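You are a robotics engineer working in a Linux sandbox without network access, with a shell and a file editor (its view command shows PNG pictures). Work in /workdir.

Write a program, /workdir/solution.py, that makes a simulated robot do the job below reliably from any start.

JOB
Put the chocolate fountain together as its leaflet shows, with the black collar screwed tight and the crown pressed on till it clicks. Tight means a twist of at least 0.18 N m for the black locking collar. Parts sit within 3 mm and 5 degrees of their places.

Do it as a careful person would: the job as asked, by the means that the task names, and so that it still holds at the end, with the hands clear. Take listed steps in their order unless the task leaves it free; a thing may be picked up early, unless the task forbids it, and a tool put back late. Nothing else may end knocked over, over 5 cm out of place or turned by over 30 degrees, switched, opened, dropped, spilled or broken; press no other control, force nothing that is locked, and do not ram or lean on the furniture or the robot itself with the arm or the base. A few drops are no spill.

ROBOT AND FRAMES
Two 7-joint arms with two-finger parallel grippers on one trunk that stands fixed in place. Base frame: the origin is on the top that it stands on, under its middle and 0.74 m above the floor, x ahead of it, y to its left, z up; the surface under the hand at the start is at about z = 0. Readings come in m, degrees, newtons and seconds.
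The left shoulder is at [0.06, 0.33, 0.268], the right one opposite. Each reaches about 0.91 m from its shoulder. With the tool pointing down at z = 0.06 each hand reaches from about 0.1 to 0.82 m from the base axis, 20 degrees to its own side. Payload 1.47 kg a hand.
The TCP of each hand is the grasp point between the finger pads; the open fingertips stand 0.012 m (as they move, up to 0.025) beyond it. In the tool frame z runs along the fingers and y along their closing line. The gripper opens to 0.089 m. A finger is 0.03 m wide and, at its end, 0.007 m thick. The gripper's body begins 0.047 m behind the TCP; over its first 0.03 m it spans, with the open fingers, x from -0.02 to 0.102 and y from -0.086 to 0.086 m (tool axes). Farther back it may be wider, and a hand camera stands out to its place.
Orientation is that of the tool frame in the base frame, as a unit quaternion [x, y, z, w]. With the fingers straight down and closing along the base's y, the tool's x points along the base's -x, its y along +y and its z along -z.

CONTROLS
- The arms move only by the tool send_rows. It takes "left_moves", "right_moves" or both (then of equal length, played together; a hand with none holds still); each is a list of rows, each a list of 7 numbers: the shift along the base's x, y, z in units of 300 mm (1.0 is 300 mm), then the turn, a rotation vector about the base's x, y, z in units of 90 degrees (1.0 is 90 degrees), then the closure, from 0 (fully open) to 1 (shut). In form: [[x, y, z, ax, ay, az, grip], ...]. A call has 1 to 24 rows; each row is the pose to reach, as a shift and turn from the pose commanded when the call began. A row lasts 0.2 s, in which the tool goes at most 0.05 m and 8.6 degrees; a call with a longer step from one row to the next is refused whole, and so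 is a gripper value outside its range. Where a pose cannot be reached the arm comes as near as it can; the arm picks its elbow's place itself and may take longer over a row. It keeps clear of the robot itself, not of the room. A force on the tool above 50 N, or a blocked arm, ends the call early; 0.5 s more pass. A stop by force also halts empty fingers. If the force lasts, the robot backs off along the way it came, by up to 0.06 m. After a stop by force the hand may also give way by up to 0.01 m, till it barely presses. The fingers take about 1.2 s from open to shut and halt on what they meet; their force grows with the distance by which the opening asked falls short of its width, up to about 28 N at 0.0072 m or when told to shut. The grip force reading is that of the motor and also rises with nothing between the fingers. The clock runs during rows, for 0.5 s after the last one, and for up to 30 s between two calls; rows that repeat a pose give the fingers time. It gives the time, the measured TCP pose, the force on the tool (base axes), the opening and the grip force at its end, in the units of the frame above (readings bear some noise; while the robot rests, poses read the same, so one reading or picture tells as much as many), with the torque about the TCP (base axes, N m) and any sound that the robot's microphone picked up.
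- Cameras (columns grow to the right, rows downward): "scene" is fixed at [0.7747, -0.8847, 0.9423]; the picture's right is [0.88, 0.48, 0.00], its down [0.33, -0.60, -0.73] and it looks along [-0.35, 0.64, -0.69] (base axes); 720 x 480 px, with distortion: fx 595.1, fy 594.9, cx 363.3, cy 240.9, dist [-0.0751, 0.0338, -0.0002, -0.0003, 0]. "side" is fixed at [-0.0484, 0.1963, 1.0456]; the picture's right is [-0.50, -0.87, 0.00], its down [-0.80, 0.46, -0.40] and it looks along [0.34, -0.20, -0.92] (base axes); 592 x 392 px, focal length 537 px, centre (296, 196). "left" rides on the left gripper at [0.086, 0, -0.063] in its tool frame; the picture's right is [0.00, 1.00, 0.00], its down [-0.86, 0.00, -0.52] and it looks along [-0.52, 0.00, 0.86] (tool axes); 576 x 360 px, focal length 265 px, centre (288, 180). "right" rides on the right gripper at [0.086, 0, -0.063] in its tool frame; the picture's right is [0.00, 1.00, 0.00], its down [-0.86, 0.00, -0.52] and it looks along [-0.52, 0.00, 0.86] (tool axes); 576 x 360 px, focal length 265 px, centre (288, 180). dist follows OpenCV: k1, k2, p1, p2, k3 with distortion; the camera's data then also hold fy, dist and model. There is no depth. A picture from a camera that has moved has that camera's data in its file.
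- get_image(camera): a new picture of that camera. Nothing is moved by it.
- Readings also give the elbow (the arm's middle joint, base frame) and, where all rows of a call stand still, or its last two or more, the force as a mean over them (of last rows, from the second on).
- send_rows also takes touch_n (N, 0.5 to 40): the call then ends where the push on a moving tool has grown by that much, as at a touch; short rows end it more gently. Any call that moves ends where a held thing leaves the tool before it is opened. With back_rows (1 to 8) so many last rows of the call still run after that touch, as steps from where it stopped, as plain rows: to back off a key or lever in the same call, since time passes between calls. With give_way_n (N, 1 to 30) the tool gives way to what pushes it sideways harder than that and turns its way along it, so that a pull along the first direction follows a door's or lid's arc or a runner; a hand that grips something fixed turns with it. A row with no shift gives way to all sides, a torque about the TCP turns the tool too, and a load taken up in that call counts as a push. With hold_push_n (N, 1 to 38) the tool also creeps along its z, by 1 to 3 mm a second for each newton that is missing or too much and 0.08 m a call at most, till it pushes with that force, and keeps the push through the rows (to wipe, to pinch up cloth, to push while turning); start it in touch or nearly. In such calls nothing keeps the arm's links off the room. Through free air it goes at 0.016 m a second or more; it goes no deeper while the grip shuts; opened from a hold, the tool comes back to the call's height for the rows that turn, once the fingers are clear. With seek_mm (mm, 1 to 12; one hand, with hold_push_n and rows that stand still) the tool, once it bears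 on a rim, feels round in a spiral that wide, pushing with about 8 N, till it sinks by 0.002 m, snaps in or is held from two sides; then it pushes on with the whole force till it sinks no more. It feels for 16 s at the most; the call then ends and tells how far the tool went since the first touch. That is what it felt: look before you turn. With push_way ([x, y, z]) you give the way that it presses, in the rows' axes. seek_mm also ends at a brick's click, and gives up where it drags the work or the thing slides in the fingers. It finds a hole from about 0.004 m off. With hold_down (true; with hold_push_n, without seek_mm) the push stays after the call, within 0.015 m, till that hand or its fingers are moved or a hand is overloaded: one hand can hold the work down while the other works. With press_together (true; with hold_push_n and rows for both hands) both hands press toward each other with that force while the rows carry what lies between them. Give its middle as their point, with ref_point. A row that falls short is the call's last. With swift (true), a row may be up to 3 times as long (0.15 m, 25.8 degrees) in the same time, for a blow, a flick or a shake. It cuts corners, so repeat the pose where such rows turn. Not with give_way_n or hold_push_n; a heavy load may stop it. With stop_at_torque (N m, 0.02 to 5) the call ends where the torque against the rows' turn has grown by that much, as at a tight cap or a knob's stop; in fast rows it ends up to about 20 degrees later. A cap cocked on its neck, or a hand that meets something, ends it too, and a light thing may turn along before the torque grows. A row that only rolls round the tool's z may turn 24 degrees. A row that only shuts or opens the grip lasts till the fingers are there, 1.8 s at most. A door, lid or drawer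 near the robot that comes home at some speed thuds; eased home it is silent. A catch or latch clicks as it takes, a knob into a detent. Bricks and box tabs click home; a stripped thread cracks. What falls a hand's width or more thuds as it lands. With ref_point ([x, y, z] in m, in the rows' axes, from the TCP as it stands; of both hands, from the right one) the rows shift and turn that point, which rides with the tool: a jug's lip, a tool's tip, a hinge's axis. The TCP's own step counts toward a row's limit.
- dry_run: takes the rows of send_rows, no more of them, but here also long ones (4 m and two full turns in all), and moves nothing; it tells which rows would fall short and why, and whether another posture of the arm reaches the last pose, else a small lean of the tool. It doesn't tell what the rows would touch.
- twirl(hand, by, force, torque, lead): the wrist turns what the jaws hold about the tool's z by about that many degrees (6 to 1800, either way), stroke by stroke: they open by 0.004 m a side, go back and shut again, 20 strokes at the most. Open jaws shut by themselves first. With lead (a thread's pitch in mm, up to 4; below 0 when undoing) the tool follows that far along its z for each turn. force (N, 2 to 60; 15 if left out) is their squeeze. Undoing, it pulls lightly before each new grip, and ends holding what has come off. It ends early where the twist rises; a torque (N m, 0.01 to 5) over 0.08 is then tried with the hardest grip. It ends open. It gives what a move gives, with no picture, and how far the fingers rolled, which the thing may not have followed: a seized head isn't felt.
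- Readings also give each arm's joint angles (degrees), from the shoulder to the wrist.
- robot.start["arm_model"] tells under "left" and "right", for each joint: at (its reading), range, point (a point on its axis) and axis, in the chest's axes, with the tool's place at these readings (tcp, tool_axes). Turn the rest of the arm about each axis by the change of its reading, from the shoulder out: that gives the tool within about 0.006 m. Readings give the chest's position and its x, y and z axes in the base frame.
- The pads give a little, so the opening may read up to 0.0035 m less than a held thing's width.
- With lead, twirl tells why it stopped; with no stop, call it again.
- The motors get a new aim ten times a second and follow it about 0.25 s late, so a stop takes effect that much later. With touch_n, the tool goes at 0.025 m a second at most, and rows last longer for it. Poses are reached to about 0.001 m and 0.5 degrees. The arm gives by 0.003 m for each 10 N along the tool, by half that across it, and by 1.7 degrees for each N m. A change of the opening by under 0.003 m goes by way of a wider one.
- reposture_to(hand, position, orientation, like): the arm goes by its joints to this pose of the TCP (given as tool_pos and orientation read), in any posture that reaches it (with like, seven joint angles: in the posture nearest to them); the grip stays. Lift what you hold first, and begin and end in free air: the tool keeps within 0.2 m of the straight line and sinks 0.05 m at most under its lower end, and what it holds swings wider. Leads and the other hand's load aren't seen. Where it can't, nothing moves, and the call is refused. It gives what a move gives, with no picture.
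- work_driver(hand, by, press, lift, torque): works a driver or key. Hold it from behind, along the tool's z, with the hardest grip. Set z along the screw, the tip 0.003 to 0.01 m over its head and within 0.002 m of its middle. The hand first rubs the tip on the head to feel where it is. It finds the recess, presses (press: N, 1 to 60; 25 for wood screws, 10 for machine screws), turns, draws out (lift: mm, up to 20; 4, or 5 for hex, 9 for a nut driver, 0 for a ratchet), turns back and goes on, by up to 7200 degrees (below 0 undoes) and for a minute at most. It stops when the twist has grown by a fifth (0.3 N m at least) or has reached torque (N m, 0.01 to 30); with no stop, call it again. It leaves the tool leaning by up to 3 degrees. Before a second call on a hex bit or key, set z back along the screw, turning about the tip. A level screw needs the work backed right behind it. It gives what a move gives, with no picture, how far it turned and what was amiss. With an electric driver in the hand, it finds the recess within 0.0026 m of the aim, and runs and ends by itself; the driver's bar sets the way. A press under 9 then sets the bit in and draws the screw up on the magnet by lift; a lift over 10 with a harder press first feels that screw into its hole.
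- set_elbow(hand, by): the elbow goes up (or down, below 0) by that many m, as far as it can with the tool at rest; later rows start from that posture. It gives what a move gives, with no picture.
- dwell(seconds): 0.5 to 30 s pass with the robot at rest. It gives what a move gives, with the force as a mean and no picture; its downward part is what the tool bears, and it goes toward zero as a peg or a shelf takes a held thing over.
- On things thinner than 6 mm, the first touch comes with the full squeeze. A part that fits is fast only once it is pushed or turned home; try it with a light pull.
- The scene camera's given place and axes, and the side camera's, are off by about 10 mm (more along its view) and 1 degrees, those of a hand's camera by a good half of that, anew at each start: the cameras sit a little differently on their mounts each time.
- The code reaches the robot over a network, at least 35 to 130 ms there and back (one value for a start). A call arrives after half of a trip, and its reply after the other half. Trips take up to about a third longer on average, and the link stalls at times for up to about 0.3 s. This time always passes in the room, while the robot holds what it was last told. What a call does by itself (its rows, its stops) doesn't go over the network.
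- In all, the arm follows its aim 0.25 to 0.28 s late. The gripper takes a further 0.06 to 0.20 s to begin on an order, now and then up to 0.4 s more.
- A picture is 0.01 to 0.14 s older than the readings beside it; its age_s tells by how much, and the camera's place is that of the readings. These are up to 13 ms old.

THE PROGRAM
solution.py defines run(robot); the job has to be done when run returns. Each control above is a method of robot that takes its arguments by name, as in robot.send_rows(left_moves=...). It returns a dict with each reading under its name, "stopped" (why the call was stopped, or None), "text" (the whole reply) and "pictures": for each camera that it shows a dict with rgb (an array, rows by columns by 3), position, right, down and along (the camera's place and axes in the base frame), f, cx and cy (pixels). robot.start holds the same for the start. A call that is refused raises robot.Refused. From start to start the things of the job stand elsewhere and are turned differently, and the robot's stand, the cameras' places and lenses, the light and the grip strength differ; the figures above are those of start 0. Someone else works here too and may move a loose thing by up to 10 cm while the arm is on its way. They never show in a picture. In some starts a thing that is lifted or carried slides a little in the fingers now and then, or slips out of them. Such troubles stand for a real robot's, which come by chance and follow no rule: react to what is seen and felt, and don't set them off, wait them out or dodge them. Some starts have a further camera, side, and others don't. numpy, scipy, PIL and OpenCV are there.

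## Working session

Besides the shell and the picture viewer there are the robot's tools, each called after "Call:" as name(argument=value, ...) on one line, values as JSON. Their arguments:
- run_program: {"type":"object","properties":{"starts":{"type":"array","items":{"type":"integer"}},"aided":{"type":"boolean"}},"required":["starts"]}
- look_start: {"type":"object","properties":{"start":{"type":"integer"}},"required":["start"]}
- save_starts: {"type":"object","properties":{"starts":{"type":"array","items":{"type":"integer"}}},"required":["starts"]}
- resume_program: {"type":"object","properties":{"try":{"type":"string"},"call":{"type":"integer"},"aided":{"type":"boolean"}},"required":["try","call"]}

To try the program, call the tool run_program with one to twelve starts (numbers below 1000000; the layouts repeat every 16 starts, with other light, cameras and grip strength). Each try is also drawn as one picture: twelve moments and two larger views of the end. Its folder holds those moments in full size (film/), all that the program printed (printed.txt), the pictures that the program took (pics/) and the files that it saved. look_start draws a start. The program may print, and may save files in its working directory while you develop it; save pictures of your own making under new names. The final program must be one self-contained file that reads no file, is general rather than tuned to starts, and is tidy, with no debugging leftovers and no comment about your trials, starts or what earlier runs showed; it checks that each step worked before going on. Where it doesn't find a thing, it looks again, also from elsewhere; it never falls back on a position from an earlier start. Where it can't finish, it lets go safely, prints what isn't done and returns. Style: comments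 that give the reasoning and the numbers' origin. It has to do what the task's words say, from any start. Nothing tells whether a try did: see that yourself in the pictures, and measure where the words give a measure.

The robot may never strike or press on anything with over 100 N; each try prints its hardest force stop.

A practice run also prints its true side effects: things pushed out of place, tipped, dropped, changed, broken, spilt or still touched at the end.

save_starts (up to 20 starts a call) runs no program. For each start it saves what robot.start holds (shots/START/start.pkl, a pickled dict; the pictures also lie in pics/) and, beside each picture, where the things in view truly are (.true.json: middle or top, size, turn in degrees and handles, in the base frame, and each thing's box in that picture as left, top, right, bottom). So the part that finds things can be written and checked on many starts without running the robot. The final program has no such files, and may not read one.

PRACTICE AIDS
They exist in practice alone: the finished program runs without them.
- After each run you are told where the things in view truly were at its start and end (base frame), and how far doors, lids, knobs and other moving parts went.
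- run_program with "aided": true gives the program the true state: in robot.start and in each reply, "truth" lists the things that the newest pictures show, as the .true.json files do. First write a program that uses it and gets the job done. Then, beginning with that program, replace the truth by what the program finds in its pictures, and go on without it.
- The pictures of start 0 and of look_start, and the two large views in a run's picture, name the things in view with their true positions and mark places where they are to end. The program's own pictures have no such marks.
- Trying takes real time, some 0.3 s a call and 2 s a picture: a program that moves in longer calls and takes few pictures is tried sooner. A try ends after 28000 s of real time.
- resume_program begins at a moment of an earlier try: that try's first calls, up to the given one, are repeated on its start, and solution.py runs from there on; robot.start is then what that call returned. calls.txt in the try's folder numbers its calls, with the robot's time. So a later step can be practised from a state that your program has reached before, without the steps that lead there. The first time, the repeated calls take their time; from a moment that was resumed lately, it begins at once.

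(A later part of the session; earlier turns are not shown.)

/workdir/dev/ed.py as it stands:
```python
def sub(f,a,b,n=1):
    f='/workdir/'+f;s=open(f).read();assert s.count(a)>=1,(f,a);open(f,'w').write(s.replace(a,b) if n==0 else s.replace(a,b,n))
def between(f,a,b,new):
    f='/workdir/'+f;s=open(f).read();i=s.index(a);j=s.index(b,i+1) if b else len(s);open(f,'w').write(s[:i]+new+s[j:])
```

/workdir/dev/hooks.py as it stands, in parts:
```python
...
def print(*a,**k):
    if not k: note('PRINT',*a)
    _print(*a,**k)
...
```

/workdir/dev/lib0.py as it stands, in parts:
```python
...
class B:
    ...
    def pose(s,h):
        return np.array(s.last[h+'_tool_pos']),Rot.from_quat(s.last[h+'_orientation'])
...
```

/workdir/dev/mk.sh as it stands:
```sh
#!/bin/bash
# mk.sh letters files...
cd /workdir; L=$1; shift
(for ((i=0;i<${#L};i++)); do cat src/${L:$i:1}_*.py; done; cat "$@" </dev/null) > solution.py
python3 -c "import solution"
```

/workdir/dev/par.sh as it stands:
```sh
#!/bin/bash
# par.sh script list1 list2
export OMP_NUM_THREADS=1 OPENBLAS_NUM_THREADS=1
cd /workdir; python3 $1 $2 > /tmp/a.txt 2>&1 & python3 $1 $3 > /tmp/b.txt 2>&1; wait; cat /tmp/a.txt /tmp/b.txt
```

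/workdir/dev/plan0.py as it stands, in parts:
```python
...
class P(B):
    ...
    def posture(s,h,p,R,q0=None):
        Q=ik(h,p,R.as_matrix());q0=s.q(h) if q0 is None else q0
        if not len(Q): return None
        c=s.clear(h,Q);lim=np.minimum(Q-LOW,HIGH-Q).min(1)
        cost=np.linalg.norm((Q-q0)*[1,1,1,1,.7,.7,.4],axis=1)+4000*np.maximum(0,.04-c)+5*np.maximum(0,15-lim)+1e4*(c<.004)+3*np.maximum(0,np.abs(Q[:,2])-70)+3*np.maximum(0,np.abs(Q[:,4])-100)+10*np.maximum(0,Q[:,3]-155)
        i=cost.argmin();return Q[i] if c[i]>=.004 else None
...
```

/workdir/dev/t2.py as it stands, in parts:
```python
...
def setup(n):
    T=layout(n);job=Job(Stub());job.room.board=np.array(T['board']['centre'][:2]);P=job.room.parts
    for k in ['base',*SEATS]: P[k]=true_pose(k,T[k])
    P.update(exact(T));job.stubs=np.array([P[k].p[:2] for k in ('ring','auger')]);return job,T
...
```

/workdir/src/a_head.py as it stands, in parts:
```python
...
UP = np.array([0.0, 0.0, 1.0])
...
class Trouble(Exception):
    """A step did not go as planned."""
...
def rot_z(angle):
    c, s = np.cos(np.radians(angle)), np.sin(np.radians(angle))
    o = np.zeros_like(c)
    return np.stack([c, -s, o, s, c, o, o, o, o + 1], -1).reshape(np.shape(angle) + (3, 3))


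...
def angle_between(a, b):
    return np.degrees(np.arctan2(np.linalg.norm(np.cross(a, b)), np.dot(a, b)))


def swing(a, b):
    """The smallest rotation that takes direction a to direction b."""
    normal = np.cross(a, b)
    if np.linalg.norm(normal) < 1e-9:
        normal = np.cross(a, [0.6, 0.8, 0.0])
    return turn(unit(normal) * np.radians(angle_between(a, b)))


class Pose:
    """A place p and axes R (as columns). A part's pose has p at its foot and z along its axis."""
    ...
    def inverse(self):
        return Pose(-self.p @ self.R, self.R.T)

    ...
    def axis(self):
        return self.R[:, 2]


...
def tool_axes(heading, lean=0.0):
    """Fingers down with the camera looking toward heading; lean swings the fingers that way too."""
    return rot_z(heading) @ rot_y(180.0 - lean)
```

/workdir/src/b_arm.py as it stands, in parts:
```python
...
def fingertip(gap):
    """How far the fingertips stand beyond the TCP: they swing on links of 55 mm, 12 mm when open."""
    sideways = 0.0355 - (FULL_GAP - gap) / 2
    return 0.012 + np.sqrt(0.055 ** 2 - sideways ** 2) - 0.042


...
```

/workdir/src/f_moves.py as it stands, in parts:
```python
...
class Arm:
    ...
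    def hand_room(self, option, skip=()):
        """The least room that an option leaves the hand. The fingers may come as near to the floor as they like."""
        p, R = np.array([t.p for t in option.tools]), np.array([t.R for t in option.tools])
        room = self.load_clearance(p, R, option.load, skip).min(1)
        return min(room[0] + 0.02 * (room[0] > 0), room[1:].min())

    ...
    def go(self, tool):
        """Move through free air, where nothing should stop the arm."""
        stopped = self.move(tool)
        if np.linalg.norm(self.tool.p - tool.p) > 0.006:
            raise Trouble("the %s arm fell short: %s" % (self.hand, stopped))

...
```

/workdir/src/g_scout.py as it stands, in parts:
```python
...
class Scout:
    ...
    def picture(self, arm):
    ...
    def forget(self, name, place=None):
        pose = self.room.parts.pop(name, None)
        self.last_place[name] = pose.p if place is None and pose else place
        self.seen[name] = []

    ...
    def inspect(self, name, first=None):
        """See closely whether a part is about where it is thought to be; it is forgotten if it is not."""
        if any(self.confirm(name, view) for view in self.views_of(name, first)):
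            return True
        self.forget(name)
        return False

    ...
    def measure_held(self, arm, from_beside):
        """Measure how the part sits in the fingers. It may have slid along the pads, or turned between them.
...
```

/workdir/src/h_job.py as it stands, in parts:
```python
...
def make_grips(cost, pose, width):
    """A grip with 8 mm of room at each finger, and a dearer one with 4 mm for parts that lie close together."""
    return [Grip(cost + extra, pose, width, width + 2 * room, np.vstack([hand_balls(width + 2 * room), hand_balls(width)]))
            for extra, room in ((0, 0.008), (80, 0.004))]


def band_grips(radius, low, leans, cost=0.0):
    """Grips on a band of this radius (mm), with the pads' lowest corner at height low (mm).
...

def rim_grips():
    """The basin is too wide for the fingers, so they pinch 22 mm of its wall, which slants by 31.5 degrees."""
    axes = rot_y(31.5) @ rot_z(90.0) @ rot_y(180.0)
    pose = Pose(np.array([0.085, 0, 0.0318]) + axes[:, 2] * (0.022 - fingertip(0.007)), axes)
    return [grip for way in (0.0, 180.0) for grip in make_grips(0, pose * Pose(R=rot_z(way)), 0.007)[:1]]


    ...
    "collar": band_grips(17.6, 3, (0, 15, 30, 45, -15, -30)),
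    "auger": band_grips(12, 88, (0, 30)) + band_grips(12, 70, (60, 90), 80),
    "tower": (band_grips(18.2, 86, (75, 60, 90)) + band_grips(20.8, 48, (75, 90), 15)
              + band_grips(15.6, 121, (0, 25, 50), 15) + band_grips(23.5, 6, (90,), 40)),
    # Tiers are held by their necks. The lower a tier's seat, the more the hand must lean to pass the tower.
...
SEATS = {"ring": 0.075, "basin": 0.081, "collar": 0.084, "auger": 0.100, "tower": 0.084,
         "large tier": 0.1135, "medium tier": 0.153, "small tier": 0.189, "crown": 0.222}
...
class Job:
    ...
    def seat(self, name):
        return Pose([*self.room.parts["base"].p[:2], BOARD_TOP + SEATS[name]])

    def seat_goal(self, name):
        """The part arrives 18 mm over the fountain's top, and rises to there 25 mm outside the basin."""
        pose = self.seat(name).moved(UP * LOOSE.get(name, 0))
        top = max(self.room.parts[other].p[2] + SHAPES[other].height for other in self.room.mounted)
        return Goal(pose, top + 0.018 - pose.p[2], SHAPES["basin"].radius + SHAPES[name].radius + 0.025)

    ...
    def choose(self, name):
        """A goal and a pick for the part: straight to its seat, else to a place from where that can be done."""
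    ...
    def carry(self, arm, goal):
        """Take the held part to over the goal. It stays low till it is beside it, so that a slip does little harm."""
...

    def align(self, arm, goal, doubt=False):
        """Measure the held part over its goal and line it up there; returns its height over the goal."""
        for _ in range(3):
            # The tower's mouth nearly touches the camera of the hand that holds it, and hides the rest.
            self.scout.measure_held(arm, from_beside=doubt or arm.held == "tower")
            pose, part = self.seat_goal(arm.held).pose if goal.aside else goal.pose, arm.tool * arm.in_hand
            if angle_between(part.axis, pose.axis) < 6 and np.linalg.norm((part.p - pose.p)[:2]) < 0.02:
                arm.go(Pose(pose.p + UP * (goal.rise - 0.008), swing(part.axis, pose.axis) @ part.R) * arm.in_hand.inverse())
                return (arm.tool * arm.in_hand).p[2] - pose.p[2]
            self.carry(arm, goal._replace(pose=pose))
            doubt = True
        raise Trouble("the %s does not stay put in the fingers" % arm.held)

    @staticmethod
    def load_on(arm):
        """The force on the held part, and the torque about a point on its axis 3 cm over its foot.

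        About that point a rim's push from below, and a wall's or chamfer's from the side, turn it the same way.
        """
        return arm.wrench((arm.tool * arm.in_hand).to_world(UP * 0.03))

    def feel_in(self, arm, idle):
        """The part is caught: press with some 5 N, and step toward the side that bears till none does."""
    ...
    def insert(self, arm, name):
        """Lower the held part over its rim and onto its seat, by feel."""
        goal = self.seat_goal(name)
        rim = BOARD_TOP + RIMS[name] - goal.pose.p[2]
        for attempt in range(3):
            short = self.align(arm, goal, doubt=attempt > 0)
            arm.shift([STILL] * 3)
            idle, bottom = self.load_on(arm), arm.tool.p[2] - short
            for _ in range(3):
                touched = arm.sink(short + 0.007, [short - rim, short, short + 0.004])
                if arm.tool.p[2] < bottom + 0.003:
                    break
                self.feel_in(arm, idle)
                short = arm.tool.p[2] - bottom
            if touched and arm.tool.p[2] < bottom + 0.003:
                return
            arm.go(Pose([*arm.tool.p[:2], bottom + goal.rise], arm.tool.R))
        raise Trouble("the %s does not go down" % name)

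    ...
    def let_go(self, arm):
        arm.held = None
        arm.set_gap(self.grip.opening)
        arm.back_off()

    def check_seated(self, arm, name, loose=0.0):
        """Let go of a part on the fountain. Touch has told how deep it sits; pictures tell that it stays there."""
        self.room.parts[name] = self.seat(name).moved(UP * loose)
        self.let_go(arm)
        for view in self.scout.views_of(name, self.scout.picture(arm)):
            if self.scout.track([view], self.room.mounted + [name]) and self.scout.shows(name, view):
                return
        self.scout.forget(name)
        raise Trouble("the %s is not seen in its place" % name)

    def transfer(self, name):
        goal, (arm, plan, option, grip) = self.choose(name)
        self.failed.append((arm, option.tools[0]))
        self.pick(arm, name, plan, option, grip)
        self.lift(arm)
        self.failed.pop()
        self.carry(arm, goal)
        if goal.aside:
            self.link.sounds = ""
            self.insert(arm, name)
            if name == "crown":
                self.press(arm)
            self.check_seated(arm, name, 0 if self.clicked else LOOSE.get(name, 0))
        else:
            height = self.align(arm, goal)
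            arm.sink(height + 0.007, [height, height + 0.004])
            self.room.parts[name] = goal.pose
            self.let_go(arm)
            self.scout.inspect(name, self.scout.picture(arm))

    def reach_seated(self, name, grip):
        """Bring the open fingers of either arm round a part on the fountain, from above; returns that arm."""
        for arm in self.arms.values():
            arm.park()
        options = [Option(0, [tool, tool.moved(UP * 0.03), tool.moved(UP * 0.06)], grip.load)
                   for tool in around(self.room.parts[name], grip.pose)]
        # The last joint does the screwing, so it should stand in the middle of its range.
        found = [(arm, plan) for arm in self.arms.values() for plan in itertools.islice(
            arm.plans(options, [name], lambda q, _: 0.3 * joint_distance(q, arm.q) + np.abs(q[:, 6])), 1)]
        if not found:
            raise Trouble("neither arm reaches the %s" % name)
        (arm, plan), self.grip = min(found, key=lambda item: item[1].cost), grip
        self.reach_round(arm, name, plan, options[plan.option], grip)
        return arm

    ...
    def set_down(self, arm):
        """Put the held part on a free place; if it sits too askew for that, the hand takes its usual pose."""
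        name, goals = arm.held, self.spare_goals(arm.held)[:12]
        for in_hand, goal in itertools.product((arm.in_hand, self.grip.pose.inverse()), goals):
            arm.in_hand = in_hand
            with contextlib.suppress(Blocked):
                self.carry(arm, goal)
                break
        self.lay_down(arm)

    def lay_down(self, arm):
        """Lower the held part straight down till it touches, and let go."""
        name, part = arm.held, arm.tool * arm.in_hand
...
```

View /workdir/dev/v.png

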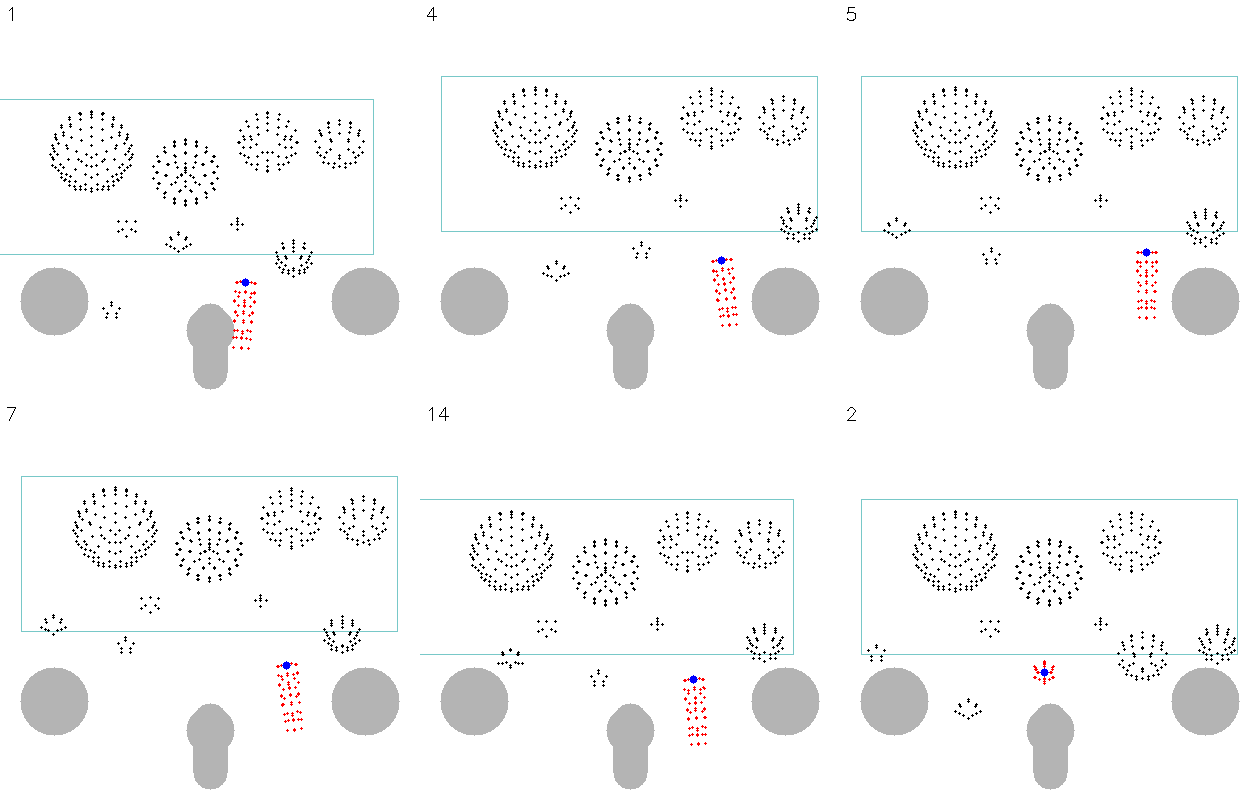

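```bash
cd /workdir; python3 - <<'E'
exec(open('/workdir/dev/ed.py').read())
H='src/h_job.py'
sub(H,"def rim_grips",'''def foot_grips(radius, height, cost):
    """Grips for a long part that lies in a tight spot: near its foot, also from that end and with the camera there."""
    pads = UP * (fingertip(radius / 500) - 0.011)
    attitudes = [tool_axes(0.0, -lean) @ rot_z(flip) for lean in (90.0, 115.0, 140.0) for flip in (0.0, 180.0)]
    return [grip for axes in attitudes
            for grip in make_grips(cost, Pose(UP * height / 1000 - axes @ pads, axes), radius / 500)]


def rim_grips''')
sub(H,"band_grips(23.5, 6, (90,), 40))","foot_grips(23.5, 24, 60))")
sub(H,"band_grips(12, 70, (60, 90), 80),","band_grips(12, 70, (60, 90), 80) + foot_grips(12, 20, 200),")
E
cat > dev/t8.py <<'E'
exec(open('/workdir/dev/t2.py').read().split("if __name__")[0])
for n in map(int,sys.argv[1:]):
    job,T=setup(n)
    for name in list(SEATS)[:4]: job.room.parts[name]=job.seat(name);job.room.mounted.append(name)
    t=time.time()
    try:
        goal,(arm,plan,option,grip)=job.choose('tower')
        print(n,arm.hand,round(plan.cost),'lean',round(angle_between(grip.pose.axis,-UP)),'w',grip.width,grip.opening,'tool',option.tools[0].p.round(3),option.tools[0].axis.round(2),option.tools[0].R[:,0].round(2),plan.posture.round(),'goal',goal.pose.p.round(3),goal.pose.axis.round(2),'room %.3f'%arm.hand_room(option,['tower']),'%.0fs'%(time.time()-t),flush=True)
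    except Trouble as e: print(n,e)
E
dev/par.sh dev/t8.py "1 4 7" "5 13 14"
```

```text
1 left 121 lean 115 w 0.047 0.063 tool [ 0.08 -0.07  0.04] [-0.36  0.02 -0.93] [-0.93  0.07  0.36] [  50.   15.   29.  137.   22.   37. -124.] goal [0.43 0.23 0.04] [-1.    0.   -0.07] room 0.021 13s
4 left 137 lean 115 w 0.047 0.063 tool [ 0.13 -0.19  0.04] [-0.33 -0.28 -0.9 ] [-0.94 -0.01  0.34] [  63.   25.   15.  124.   40.   26. -136.] goal [0.48 0.18 0.04] [-1.    0.   -0.07] room 0.023 12s
7 left 231 lean 75 w 0.0416 0.0576 tool [ 0.07 -0.17  0.03] [ 0.35 -0.21 -0.91] [-0.93 -0.18 -0.32] [ 73.  23.  21. 127. -60.  34. -28.] goal [0.39 0.   0.09] [0. 0. 1.] room 0.021 5s
5 left 119 lean 115 w 0.047 0.063 tool [ 0.14 -0.2   0.04] [-0.36 -0.23 -0.9 ] [-0.93  0.11  0.34] [  54.   29.   22.  119.   29.   30. -136.] goal [0.48 0.18 0.04] [-1.    0.   -0.07] room 0.021 13s
13 left 220 lean 75 w 0.0416 0.0576 tool [ 0.07 -0.18  0.03] [ 0.35 -0.21 -0.91] [-0.93 -0.17 -0.32] [103.  22. -11. 127. -43.  25. -40.] goal [0.39 0.   0.09] [0. 0. 1.] room 0.012 5s
14 left 228 lean 75 w 0.0416 0.0576 tool [ 0.04 -0.14  0.03] [ 0.32  0.02 -0.95] [-0.94 -0.07 -0.33] [ 91.  22.   8. 123. -32.  44. -52.] goal [0.34 0.05 0.09] [0. 0. 1.] room 0.026 5s
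```

```bash
cd /workdir; python3 - <<'E'
exec(open('/workdir/dev/ed.py').read())
H='src/h_job.py'
between(H,"    def align(self","    @staticmethod\n    def load_on",'''    def align(self, arm, doubt):
        """Measure the held part over the fountain and line it up there; returns its height over its seat."""
        for _ in range(3):
            # The tower's mouth nearly touches the camera of the hand that holds it, and hides the rest.
            self.scout.measure_held(arm, from_beside=doubt or arm.held == "tower")
            goal, part = self.seat_goal(arm.held), arm.tool * arm.in_hand
            if angle_between(part.axis, UP) < 6 and np.linalg.norm((part.p - goal.pose.p)[:2]) < 0.02:
                arm.go(Pose(goal.pose.p + UP * (goal.rise - 0.008), swing(part.axis, UP) @ part.R) * arm.in_hand.inverse())
                return (arm.tool * arm.in_hand).p[2] - goal.pose.p[2]
            self.carry(arm, goal)
            doubt = True
        raise Trouble("the %s does not stay put in the fingers" % arm.held)

''')
sub(H,"self.align(arm, goal, doubt=attempt > 0)","self.align(arm, doubt=attempt > 0)")
between(H,"        else:\n            height = self.align","    def reach_seated",'''        else:
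            self.lay_down(arm)

''')
sub(H,'''        self.let_go(arm)
        self.scout.forget(name)
''','''        self.let_go(arm)
        self.scout.inspect(name, self.scout.picture(arm))
''')
E
dev/mk.sh abcdefgh dev/hooks.py
```

```text
(no output)
```

Call:
run_program(starts=[1,2,3,4,5,9,10,14], aided=true)

```text
start 1: the program ran to its end; ended at 763 s after 362 calls; force stops 0; side effects: none; picture: runs/022_start1/film.png
truly, at the start (base frame, m): red sealing ring middle [0.22, 0.177, 0.019], turned -90.0 degrees; steel chocolate basin middle [0.38, 0.252, 0.026], turned -90.0 degrees; cream auger middle [0.225, -0.058, 0.073], turned -90.0 degrees; stepped steel tower middle [0.026, -0.071, 0.021], turned -94.0 degrees; large steel tier middle [0.4, -0.123, 0.025], turned -90.0 degrees; medium steel tier middle [0.395, -0.276, 0.024], turned -90.0 degrees; small steel tier middle [0.15, -0.178, 0.021], turned 94.0 degrees; black locking collar middle [0.041, 0.209, 0.008], turned 65.0 degrees; brown crown cup middle [0.187, 0.067, 0.021], turned 78.0 degrees; chocolate fountain base middle [0.33, 0.052, 0.069], turned -90.0 degrees; chocolate fountain leaflet middle [0.594, 0.052, 0.133], turned -90.0 degrees; teal fountain board middle [0.325, 0.052, 0.011], turned -90.0 degrees
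truly, at the end (base frame, m): red sealing ring middle [0.335, 0.053, 0.087], turned -108.0 degrees; steel chocolate basin middle [0.336, 0.052, 0.106], turned -125.0 degrees; cream auger middle [0.334, 0.052, 0.173], turned -60.0 degrees; stepped steel tower middle [0.334, 0.051, 0.168], turned -87.0 degrees; large steel tier middle [0.335, 0.05, 0.138], turned -90.0 degrees; medium steel tier middle [0.335, 0.051, 0.177], turned -90.0 degrees; small steel tier middle [0.334, 0.05, 0.212], turned 87.0 degrees; black locking collar middle [0.335, 0.052, 0.1], turned 38.0 degrees; brown crown cup middle [0.334, 0.051, 0.243], turned 122.0 degrees
While fitting the tower: the tower lies otherwise than it seemed.
While fitting the tower: the tower lies otherwise than it seemed.
While fitting the tower: the part slipped out of the fingers.
While fitting the small tier: the part slipped out of the fingers.
The fountain is put together: the collar is tight and the crown has clicked.

start 2: the program ran to its end; ended at 623 s after 290 calls; force stops 0; side effects: none; picture: runs/022_start2/film.png
truly, at the start (base frame, m): red sealing ring middle [0.22, 0.127, 0.019], turned -90.0 degrees; steel chocolate basin middle [0.38, 0.202, 0.026], turned -90.0 degrees; cream auger middle [0.225, -0.108, 0.073], turned -90.0 degrees; stepped steel tower middle [0.123, 0.012, 0.075], turned 82.0 degrees; large steel tier middle [0.4, -0.173, 0.025], turned -90.0 degrees; medium steel tier middle [0.154, -0.197, 0.023], turned 173.0 degrees; small steel tier middle [0.182, -0.356, 0.023], turned 70.0 degrees; black locking collar middle [0.163, 0.369, 0.017], turned -173.0 degrees; brown crown cup middle [0.045, 0.174, 0.012], turned 41.0 degrees; chocolate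 fountain base middle [0.33, 0.002, 0.069], turned -90.0 degrees; chocolate fountain leaflet middle [0.594, 0.002, 0.133], turned -90.0 degrees; teal fountain board middle [0.325, 0.002, 0.011], turned -90.0 degrees
truly, at the end (base frame, m): red sealing ring middle [0.335, 0.003, 0.087], turned -120.0 degrees; steel chocolate basin middle [0.336, 0.002, 0.106], turned -90.0 degrees; cream auger middle [0.335, 0.002, 0.173], turned -76.0 degrees; stepped steel tower middle [0.335, 0.001, 0.168], turned 53.0 degrees; large steel tier middle [0.335, 0.002, 0.138], turned -75.0 degrees; medium steel tier middle [0.335, 0.001, 0.177], turned -176.0 degrees; small steel tier middle [0.335, 0.002, 0.212], turned 22.0 degrees; black locking collar middle [0.335, 0.002, 0.1], turned 38.0 degrees; brown crown cup middle [0.335, 0.001, 0.243], turned -3.0 degrees
While fitting the collar: the fingers met something at the collar.
While fitting the medium tier: the medium tier lies otherwise than it seemed.
The fountain is put together: the collar is tight and the crown has clicked.

start 3: the program ran to its end; ended at 659 s after 313 calls; force stops 2, the hardest at 50 N; side effects: none; picture: runs/022_start3/film.png
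truly, at the start (base frame, m): red sealing ring middle [0.27, 0.127, 0.019], turned -90.0 degrees; steel chocolate basin middle [0.43, 0.202, 0.026], turned -90.0 degrees; cream auger middle [0.275, -0.108, 0.073], turned -90.0 degrees; stepped steel tower middle [0.212, -0.014, 0.084], turned 3.0 degrees; large steel tier middle [0.45, -0.173, 0.025], turned -90.0 degrees; medium steel tier middle [0.445, -0.326, 0.024], turned -90.0 degrees; small steel tier middle [0.195, -0.189, 0.021], turned -90.0 degrees; black locking collar middle [0.125, 0.075, 0.008], turned -129.0 degrees; brown crown cup middle [0.203, 0.355, 0.019], turned 119.0 degrees; chocolate fountain base middle [0.38, 0.002, 0.069], turned -90.0 degrees; teal fountain board middle [0.375, 0.002, 0.011], turned -90.0 degrees; chocolate fountain leaflet middle [0.644, 0.002, 0.133], turned -90.0 degrees
truly, at the end (base frame, m): red sealing ring middle [0.385, 0.001, 0.087], turned -120.0 degrees; steel chocolate basin middle [0.385, 0.002, 0.106], turned -135.0 degrees; cream auger middle [0.385, 0.002, 0.173], turned -60.0 degrees; stepped steel tower middle [0.386, 0.003, 0.168], turned 20.0 degrees; large steel tier middle [0.386, 0.003, 0.138], turned -63.0 degrees; medium steel tier middle [0.386, 0.003, 0.177], turned -73.0 degrees; small steel tier middle [0.386, 0.003, 0.212], turned -31.0 degrees; black locking collar middle [0.385, 0.002, 0.1], turned 130.0 degrees; brown crown cup middle [0.386, 0.003, 0.243], turned -147.0 degrees
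While fitting the basin: the basin is not where it was.
While fitting the basin: the left arm was stopped on its way: stopped (left hand): the force on the tool passed its limit at 50 N (the readings are from after the stop); the commanded pose is now the measured one.
While fitting the basin: the left arm was stopped on its way: stopped (left hand): the force on the tool passed its limit at 50 N (the readings are from after the stop); the commanded pose is now the measured one.
While fitting the auger: the auger is not where it was.
The fountain is put together: the collar is tight and the crown has clicked.

start 4: the program ran to its end; ended at 708 s after 336 calls; force stops 0; side effects: none; picture: runs/022_start4/film.png
truly, at the start (base frame, m): red sealing ring middle [0.27, 0.127, 0.019], turned -90.0 degrees; steel chocolate basin middle [0.43, 0.202, 0.026], turned -90.0 degrees; cream auger middle [0.275, -0.108, 0.073], turned -90.0 degrees; stepped steel tower middle [0.074, -0.204, 0.021], turned 97.0 degrees; large steel tier middle [0.45, -0.173, 0.025], turned -90.0 degrees; medium steel tier middle [0.445, -0.326, 0.024], turned -90.0 degrees; small steel tier middle [0.227, -0.359, 0.023], turned -12.0 degrees; black locking collar middle [0.168, -0.025, 0.008], turned 27.0 degrees; brown crown cup middle [0.126, 0.157, 0.012], turned 73.0 degrees; chocolate fountain base middle [0.38, 0.002, 0.069], turned -90.0 degrees; teal fountain board middle [0.375, 0.002, 0.011], turned -90.0 degrees; chocolate fountain leaflet middle [0.644, 0.002, 0.133], turned -90.0 degrees
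truly, at the end (base frame, m): red sealing ring middle [0.385, 0.003, 0.087], turned -124.0 degrees; steel chocolate basin middle [0.384, 0.003, 0.106], turned -95.0 degrees; cream auger middle [0.384, 0.003, 0.173], turned -75.0 degrees; stepped steel tower middle [0.383, 0.002, 0.168], turned -27.0 degrees; large steel tier middle [0.384, 0.002, 0.138], turned -60.0 degrees; medium steel tier middle [0.384, 0.002, 0.177], turned -73.0 degrees; small steel tier middle [0.383, 0.002, 0.212], turned -84.0 degrees; black locking collar middle [0.385, 0.003, 0.1], turned 15.0 degrees; brown crown cup middle [0.383, 0.002, 0.243], turned 43.0 degrees
While fitting the crown: the crown is not where it was.
While fitting the crown: the fingers closed to 0 mm on the crown.
The fountain is put together: the collar is tight and the crown has clicked.

start 5: the program ran to its end; ended at 677 s after 325 calls; force stops 0; side effects: none; picture: runs/022_start5/film.png
truly, at the start (base frame, m): red sealing ring middle [0.27, 0.127, 0.019], turned -90.0 degrees; steel chocolate basin middle [0.43, 0.202, 0.026], turned -90.0 degrees; cream auger middle [0.275, -0.108, 0.073], turned -90.0 degrees; stepped steel tower middle [0.09, -0.206, 0.022], turned -90.0 degrees; large steel tier middle [0.45, -0.173, 0.025], turned -90.0 degrees; medium steel tier middle [0.445, -0.326, 0.024], turned -90.0 degrees; small steel tier middle [0.217, -0.331, 0.023], turned -30.0 degrees; black locking collar middle [0.156, 0.125, 0.008], turned -138.0 degrees; brown crown cup middle [0.217, 0.326, 0.021], turned 29.0 degrees; chocolate fountain base middle [0.38, 0.002, 0.069], turned -90.0 degrees; teal fountain board middle [0.375, 0.002, 0.011], turned -90.0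 degrees; chocolate fountain leaflet middle [0.644, 0.002, 0.133], turned -90.0 degrees
truly, at the end (base frame, m): red sealing ring middle [0.385, 0.002, 0.087], turned -120.0 degrees; steel chocolate basin middle [0.385, 0.002, 0.106], turned -124.0 degrees; cream auger middle [0.385, 0.002, 0.173], turned -58.0 degrees; stepped steel tower middle [0.385, 0.003, 0.168], turned 168.0 degrees; large steel tier middle [0.385, 0.003, 0.138], turned -61.0 degrees; medium steel tier middle [0.385, 0.003, 0.177], turned -71.0 degrees; small steel tier middle [0.385, 0.003, 0.212], turned -77.0 degrees; black locking collar middle [0.385, 0.002, 0.1], turned -117.0 degrees; brown crown cup middle [0.385, 0.003, 0.243], turned -30.0 degrees
While fitting the tower: the part slipped out of the fingers.
The fountain is put together: the collar is tight and the crown has clicked.

start 9: the program ran to its end; ended at 590 s after 270 calls; force stops 0; side effects: none; picture: runs/022_start9/film.png
truly, at the start (base frame, m): red sealing ring middle [0.27, 0.127, 0.019], turned -90.0 degrees; steel chocolate basin middle [0.43, 0.202, 0.026], turned -90.0 degrees; cream auger middle [0.275, -0.108, 0.073], turned -90.0 degrees; stepped steel tower middle [0.109, -0.118, 0.022], turned -102.0 degrees; large steel tier middle [0.45, -0.173, 0.025], turned -90.0 degrees; medium steel tier middle [0.445, -0.326, 0.024], turned -90.0 degrees; small steel tier middle [0.189, -0.071, 0.02], turned -69.0 degrees; black locking collar middle [0.184, 0.144, 0.008], turned -130.0 degrees; brown crown cup middle [0.213, 0.299, 0.021], turned 124.0 degrees; chocolate fountain base middle [0.38, 0.002, 0.069], turned -90.0 degrees; teal fountain board middle [0.375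, 0.002, 0.011], turned -90.0 degrees; chocolate fountain leaflet middle [0.644, 0.002, 0.133], turned -90.0 degrees
truly, at the end (base frame, m): red sealing ring middle [0.386, 0.001, 0.087], turned -120.0 degrees; steel chocolate basin middle [0.386, 0.002, 0.106], turned -103.0 degrees; cream auger middle [0.385, 0.002, 0.173], turned -59.0 degrees; stepped steel tower middle [0.386, 0.002, 0.168], turned 28.0 degrees; large steel tier middle [0.386, 0.002, 0.138], turned -61.0 degrees; medium steel tier middle [0.386, 0.002, 0.177], turned -90.0 degrees; small steel tier middle [0.386, 0.002, 0.212], turned -11.0 degrees; black locking collar middle [0.385, 0.002, 0.1], turned 173.0 degrees; brown crown cup middle [0.386, 0.002, 0.243], turned 169.0 degrees
The fountain is put together: the collar is tight and the crown has clicked.

start 10: the program ran to its end; ended at 591 s after 277 calls; force stops 0; side effects: none; picture: runs/022_start10/film.png
truly, at the start (base frame, m): red sealing ring middle [0.27, 0.127, 0.019], turned -90.0 degrees; steel chocolate basin middle [0.43, 0.202, 0.026], turned -90.0 degrees; cream auger middle [0.275, -0.108, 0.073], turned -90.0 degrees; stepped steel tower middle [0.233, -0.217, 0.084], turned -115.0 degrees; large steel tier middle [0.45, -0.173, 0.025], turned -90.0 degrees; medium steel tier middle [0.445, -0.326, 0.024], turned -90.0 degrees; small steel tier middle [0.215, -0.36, 0.023], turned -134.0 degrees; black locking collar middle [0.143, 0.046, 0.008], turned 5.0 degrees; brown crown cup middle [0.234, 0.352, 0.021], turned -148.0 degrees; chocolate fountain base middle [0.38, 0.002, 0.069], turned -90.0 degrees; teal fountain board middle [0.375, 0.002, 0.011], turned -90.0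 degrees; chocolate fountain leaflet middle [0.644, 0.002, 0.133], turned -90.0 degrees
truly, at the end (base frame, m): red sealing ring middle [0.384, 0.002, 0.087], turned -120.0 degrees; steel chocolate basin middle [0.384, 0.001, 0.106], turned -105.0 degrees; cream auger middle [0.385, 0.002, 0.173], turned -90.0 degrees; stepped steel tower middle [0.386, 0.003, 0.168], turned -161.0 degrees; large steel tier middle [0.386, 0.003, 0.138], turned -76.0 degrees; medium steel tier middle [0.386, 0.003, 0.177], turned -75.0 degrees; small steel tier middle [0.386, 0.003, 0.212], turned -162.0 degrees; black locking collar middle [0.385, 0.002, 0.1], turned 39.0 degrees; brown crown cup middle [0.386, 0.003, 0.243], turned -104.0 degrees
While fitting the collar: the collar lies otherwise than it seemed.
The fountain is put together: the collar is tight and the crown has clicked.

start 14: the program ran to its end; ended at 688 s after 314 calls; force stops 0; side effects: none; picture: runs/022_start14/film.png
truly, at the start (base frame, m): red sealing ring middle [0.22, 0.177, 0.019], turned -90.0 degrees; steel chocolate basin middle [0.38, 0.252, 0.026], turned -90.0 degrees; cream auger middle [0.225, -0.058, 0.073], turned -90.0 degrees; stepped steel tower middle [0.033, -0.141, 0.021], turned 94.0 degrees; large steel tier middle [0.4, -0.123, 0.025], turned -90.0 degrees; medium steel tier middle [0.395, -0.276, 0.024], turned -90.0 degrees; small steel tier middle [0.185, -0.287, 0.023], turned -62.0 degrees; black locking collar middle [0.109, 0.066, 0.008], turned -151.0 degrees; brown crown cup middle [0.151, 0.254, 0.019], turned 83.0 degrees; chocolate fountain leaflet middle [0.599, 0.047, 0.133], turned -90.0 degrees; chocolate fountain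 base middle [0.33, 0.052, 0.069], turned -90.0 degrees; teal fountain board middle [0.325, 0.052, 0.011], turned -90.0 degrees
truly, at the end (base frame, m): red sealing ring middle [0.336, 0.052, 0.087], turned -106.0 degrees; steel chocolate basin middle [0.336, 0.052, 0.106], turned 40.0 degrees; cream auger middle [0.335, 0.052, 0.173], turned -90.0 degrees; stepped steel tower middle [0.033, -0.141, 0.021], turned 94.0 degrees; large steel tier middle [0.4, -0.123, 0.025], turned -90.0 degrees; medium steel tier middle [0.395, -0.276, 0.024], turned -90.0 degrees; small steel tier middle [0.185, -0.287, 0.023], turned -62.0 degrees; black locking collar middle [0.335, 0.052, 0.1], turned -146.0 degrees; brown crown cup middle [0.151, 0.254, 0.018], turned 83.0 degrees; teal fountain board middle [0.325, 0.052, 0.011], turned -90.0 degrees; chocolate fountain base middle [0.33, 0.052, 0.069], turned -90.0 degrees
While fitting the basin: the basin is not where it was.
While fitting the basin: the basin does not stay put in the fingers.
While fitting the basin: the part slipped out of the fingers.
While fitting the basin: the part slipped out of the fingers.
While fitting the tower: neither arm can take the tower from where it lies.
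While fitting the tower: the tower lies otherwise than it seemed.
While fitting the tower: the tower lies otherwise than it seemed.
While fitting the tower: the tower lies otherwise than it seemed.
CRASH
```

```bash
cd /workdir && ls && wc -l src/* && python3 dev/sum.py 022 | cut -c1-260
```

```text
dev
pics
runs
shots
solution.py
src
start0
  105 src/a_head.py
  158 src/b_arm.py
  127 src/c_shape.py
  350 src/d_vision.py
   78 src/e_room.py
  297 src/f_moves.py
  236 src/g_scout.py
  464 src/h_job.py
 1815 total
== start1 OK 763s calls 362 pics 54 cpu 119: ring Rh(22).(-0) .53 | basi Lh(-2) .67 | coll Rh(8).(0) .62 .62 | auge Lh(1) .50 | towe LLR(-56)RLh(-1) .55 | larg Rh(2) .56 | medi Rh(1) .53 | smal LLh(31).(-1) .59 | crow Rh(9)..(-2) .49
      382 PRINT While fitting the tower: the tower lies otherwise than it seemed.
      399 PRINT While fitting the tower: the tower lies otherwise than it seemed.
      441 MOVED tower [0.026, -0.071, 0.021] -> [0.356, 0.231, 0.031] tilt 94
      470 . 201 reposture_to right {} 0.3 {'stopped (right hand)': 'the held thing left the tool; the commanded pose is now the measured one'} stopped (right ha
      470 PRINT While fitting the tower: the part slipped out of the fingers.
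      473 find tower
      658 . 301 send_rows left {} 0.2 stopped in row 3 (left hand): the held thing left the tool; the comman
      658 PRINT While fitting the small tier: the part slipped out of the fingers.
      661 find small tier
== start2 OK 623s calls 290 pics 44 cpu 85: ring Rh(2) .64 | basi Lh(17)......(7)..(2) .73 | coll RLh(7).(-0) .67 .63 | auge Lh(-1) .53 | towe Rh(1) .64 | larg Rh(2) .64 | medi LLh(32)...(-2) .61 | smal Lh(0) .52 | crow Rh(9).(-2) .53
      185 . 98 send_rows right {'touch_n': 5} 50.7 {'right hand out of reach, approached as far as the arm can': "row 6 (row 6: the arm would meet the robot's b
      185 PRINT While fitting the collar: the fingers met something at the collar.
      397 . 167 send_rows right {} 51.4 {'right hand out of reach, approached as far as the arm can': "row 14 (row 14: the arm would meet the robot's body; shor
      499 PRINT While fitting the medium tier: the medium tier lies otherwise than it seemed.
== start3 OK 659s calls 313 pics 50 cpu 89: ring Rh(-1) .60 | basi LLLLh(-1) .70 | coll Rh(0) .60 .56 | auge LLh(-0) .47 | towe Rh(-0) .63 | larg Rh(2) .68 | medi Rh(35)..(1) .62 | smal Lh(-1) .64 | crow Rh(9).(-2) .59
      141 MOVED basin [0.43, 0.202, 0.026] -> [0.449, 0.267, 0.026] tilt 0
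      141 PRINT While fitting the basin: the basin is not where it was.
      141 find basin
      167 . 88 reposture_to left {} 23.0 {'stops so far': '1, the hardest at 50 N', 'stopped (left hand)': 'the force on the tool passed its limit at 50 N (the 
      167 PRINT While fitting the basin: the left arm was stopped on its way: stopped (left hand): the force on the tool passed its limit at 50 N (the readings 
      172 . 91 reposture_to left {} 23.0 {'stops so far': '2, the hardest at 50 N', 'stopped (left hand)': 'the force on the tool passed its limit at 50 N (the 
      172 PRINT While fitting the basin: the left arm was stopped on its way: stopped (left hand): the force on the tool passed its limit at 50 N (the readings 
      371 PRINT While fitting the auger: the auger is not where it was.
      371 find auger
== start4 OK 708s calls 336 pics 52 cpu 98: ring Rh(22)..(-1) .69 | basi Lh(10)..(-2) .72 | coll Lh(6).(-2) .53 .57 | auge Lh(-0) .49 | towe L(-56)Rh(12).(-0) .63 | larg Rh(2) .65 | medi Rh(35)..(2) .57 | smal Lh(-2) .61 | crow RRRh(9)...(-3) .58
      399 MOVED tower [0.074, -0.204, 0.021] -> [0.404, 0.184, 0.031] tilt 94
      592 PRINT While fitting the crown: the crown is not where it was.
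      592 find crown
      634 PRINT While fitting the crown: the fingers closed to 0 mm on the crown.
      638 find crown
== start5 OK 677s calls 325 pics 48 cpu 97: ring Rh(22)..(0) .57 | basi Lh(6)..(-2) .70 | coll Rh(8).....(-2) .60 .54 | auge Lh(-1) .54 | towe L(-56)RRh(15).(4)..(0) .64 | larg Rh(1) .63 | medi Rh(36)..(1) .58 | smal Lh(-1) .64 | crow Rh(8)..(-3) .56
      410 MOVED tower [0.09, -0.206, 0.022] -> [0.407, 0.182, 0.031] tilt 94
      432 . 191 reposture_to right {} 0.0 {'stopped (right hand)': 'the held thing left the tool; the commanded pose is now the measured one'} stopped (right ha
      432 PRINT While fitting the tower: the part slipped out of the fingers.
      435 find tower
== start9 OK 590s calls 270 pics 42 cpu 70: ring Rh(21)..(1) .77 | basi Lh(17)...(-2) .64 | coll Rh(-0) .52 .63 | auge Lh(-2) .51 | towe Lh(13).(-1) .59 | larg Rh(2) .65 | medi Rh(35).(2) .58 | smal Lh(-2) .60 | crow Rh(-3) .50
== start10 OK 591s calls 277 pics 43 cpu 82: ring Rh(21)..(-0) .61 | basi Lh(-0) .67 | coll RRh(-0) .59 .57 | auge Lh(17).(0) .49 | towe Rh(15).(-1) .63 | larg Rh(1) .66 | medi Rh(34)...(1) .63 | smal Lh(0) .56 | crow Rh(9)..(-2) .68
      150 track #16 False at [384.8 1.9 68.5] tilt 0.0 ERR [-0.2 -0.1 -0.5] dt 0
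      177 PRINT While fitting the collar: the collar lies otherwise than it seemed.
== start14 FAIL 687s calls 314 pics 54 cpu 236: ring Rh(22).(6)..(0) .74 | basi LLhhhLh(-1) .78 | coll Rh(7)...(-1) .60 .61 | auge Lh(15).(-1) .59 | towe LLLL
      148 MOVED basin [0.38, 0.252, 0.026] -> [0.377, 0.323, 0.026] tilt 0
      148 PRINT While fitting the basin: the basin is not where it was.
      148 find basin
      208 track #22 False at [335.6 55.4 68.5] tilt 0.0 ERR [ 0.6 3.4 -0.5] dt 0 (old)
      226 track #24 False at [335.6 55.4 68.5] tilt 0.0 ERR [ 0.6 3.4 -0.5] dt 0 (old)
      230 PRINT While fitting the basin: the basin does not stay put in the fingers.
      239 . 129 reposture_to left {} 0.0 {'stopped (left hand)': 'the held thing left the tool; the commanded pose is now the measured one'} stopped (left hand)
      239 PRINT While fitting the basin: the part slipped out of the fingers.
      240 . 130 send_rows left {} 0.0 stopped in row 1 (left hand): the held thing left the tool; the comman
      240 PRINT While fitting the basin: the part slipped out of the fingers.
```

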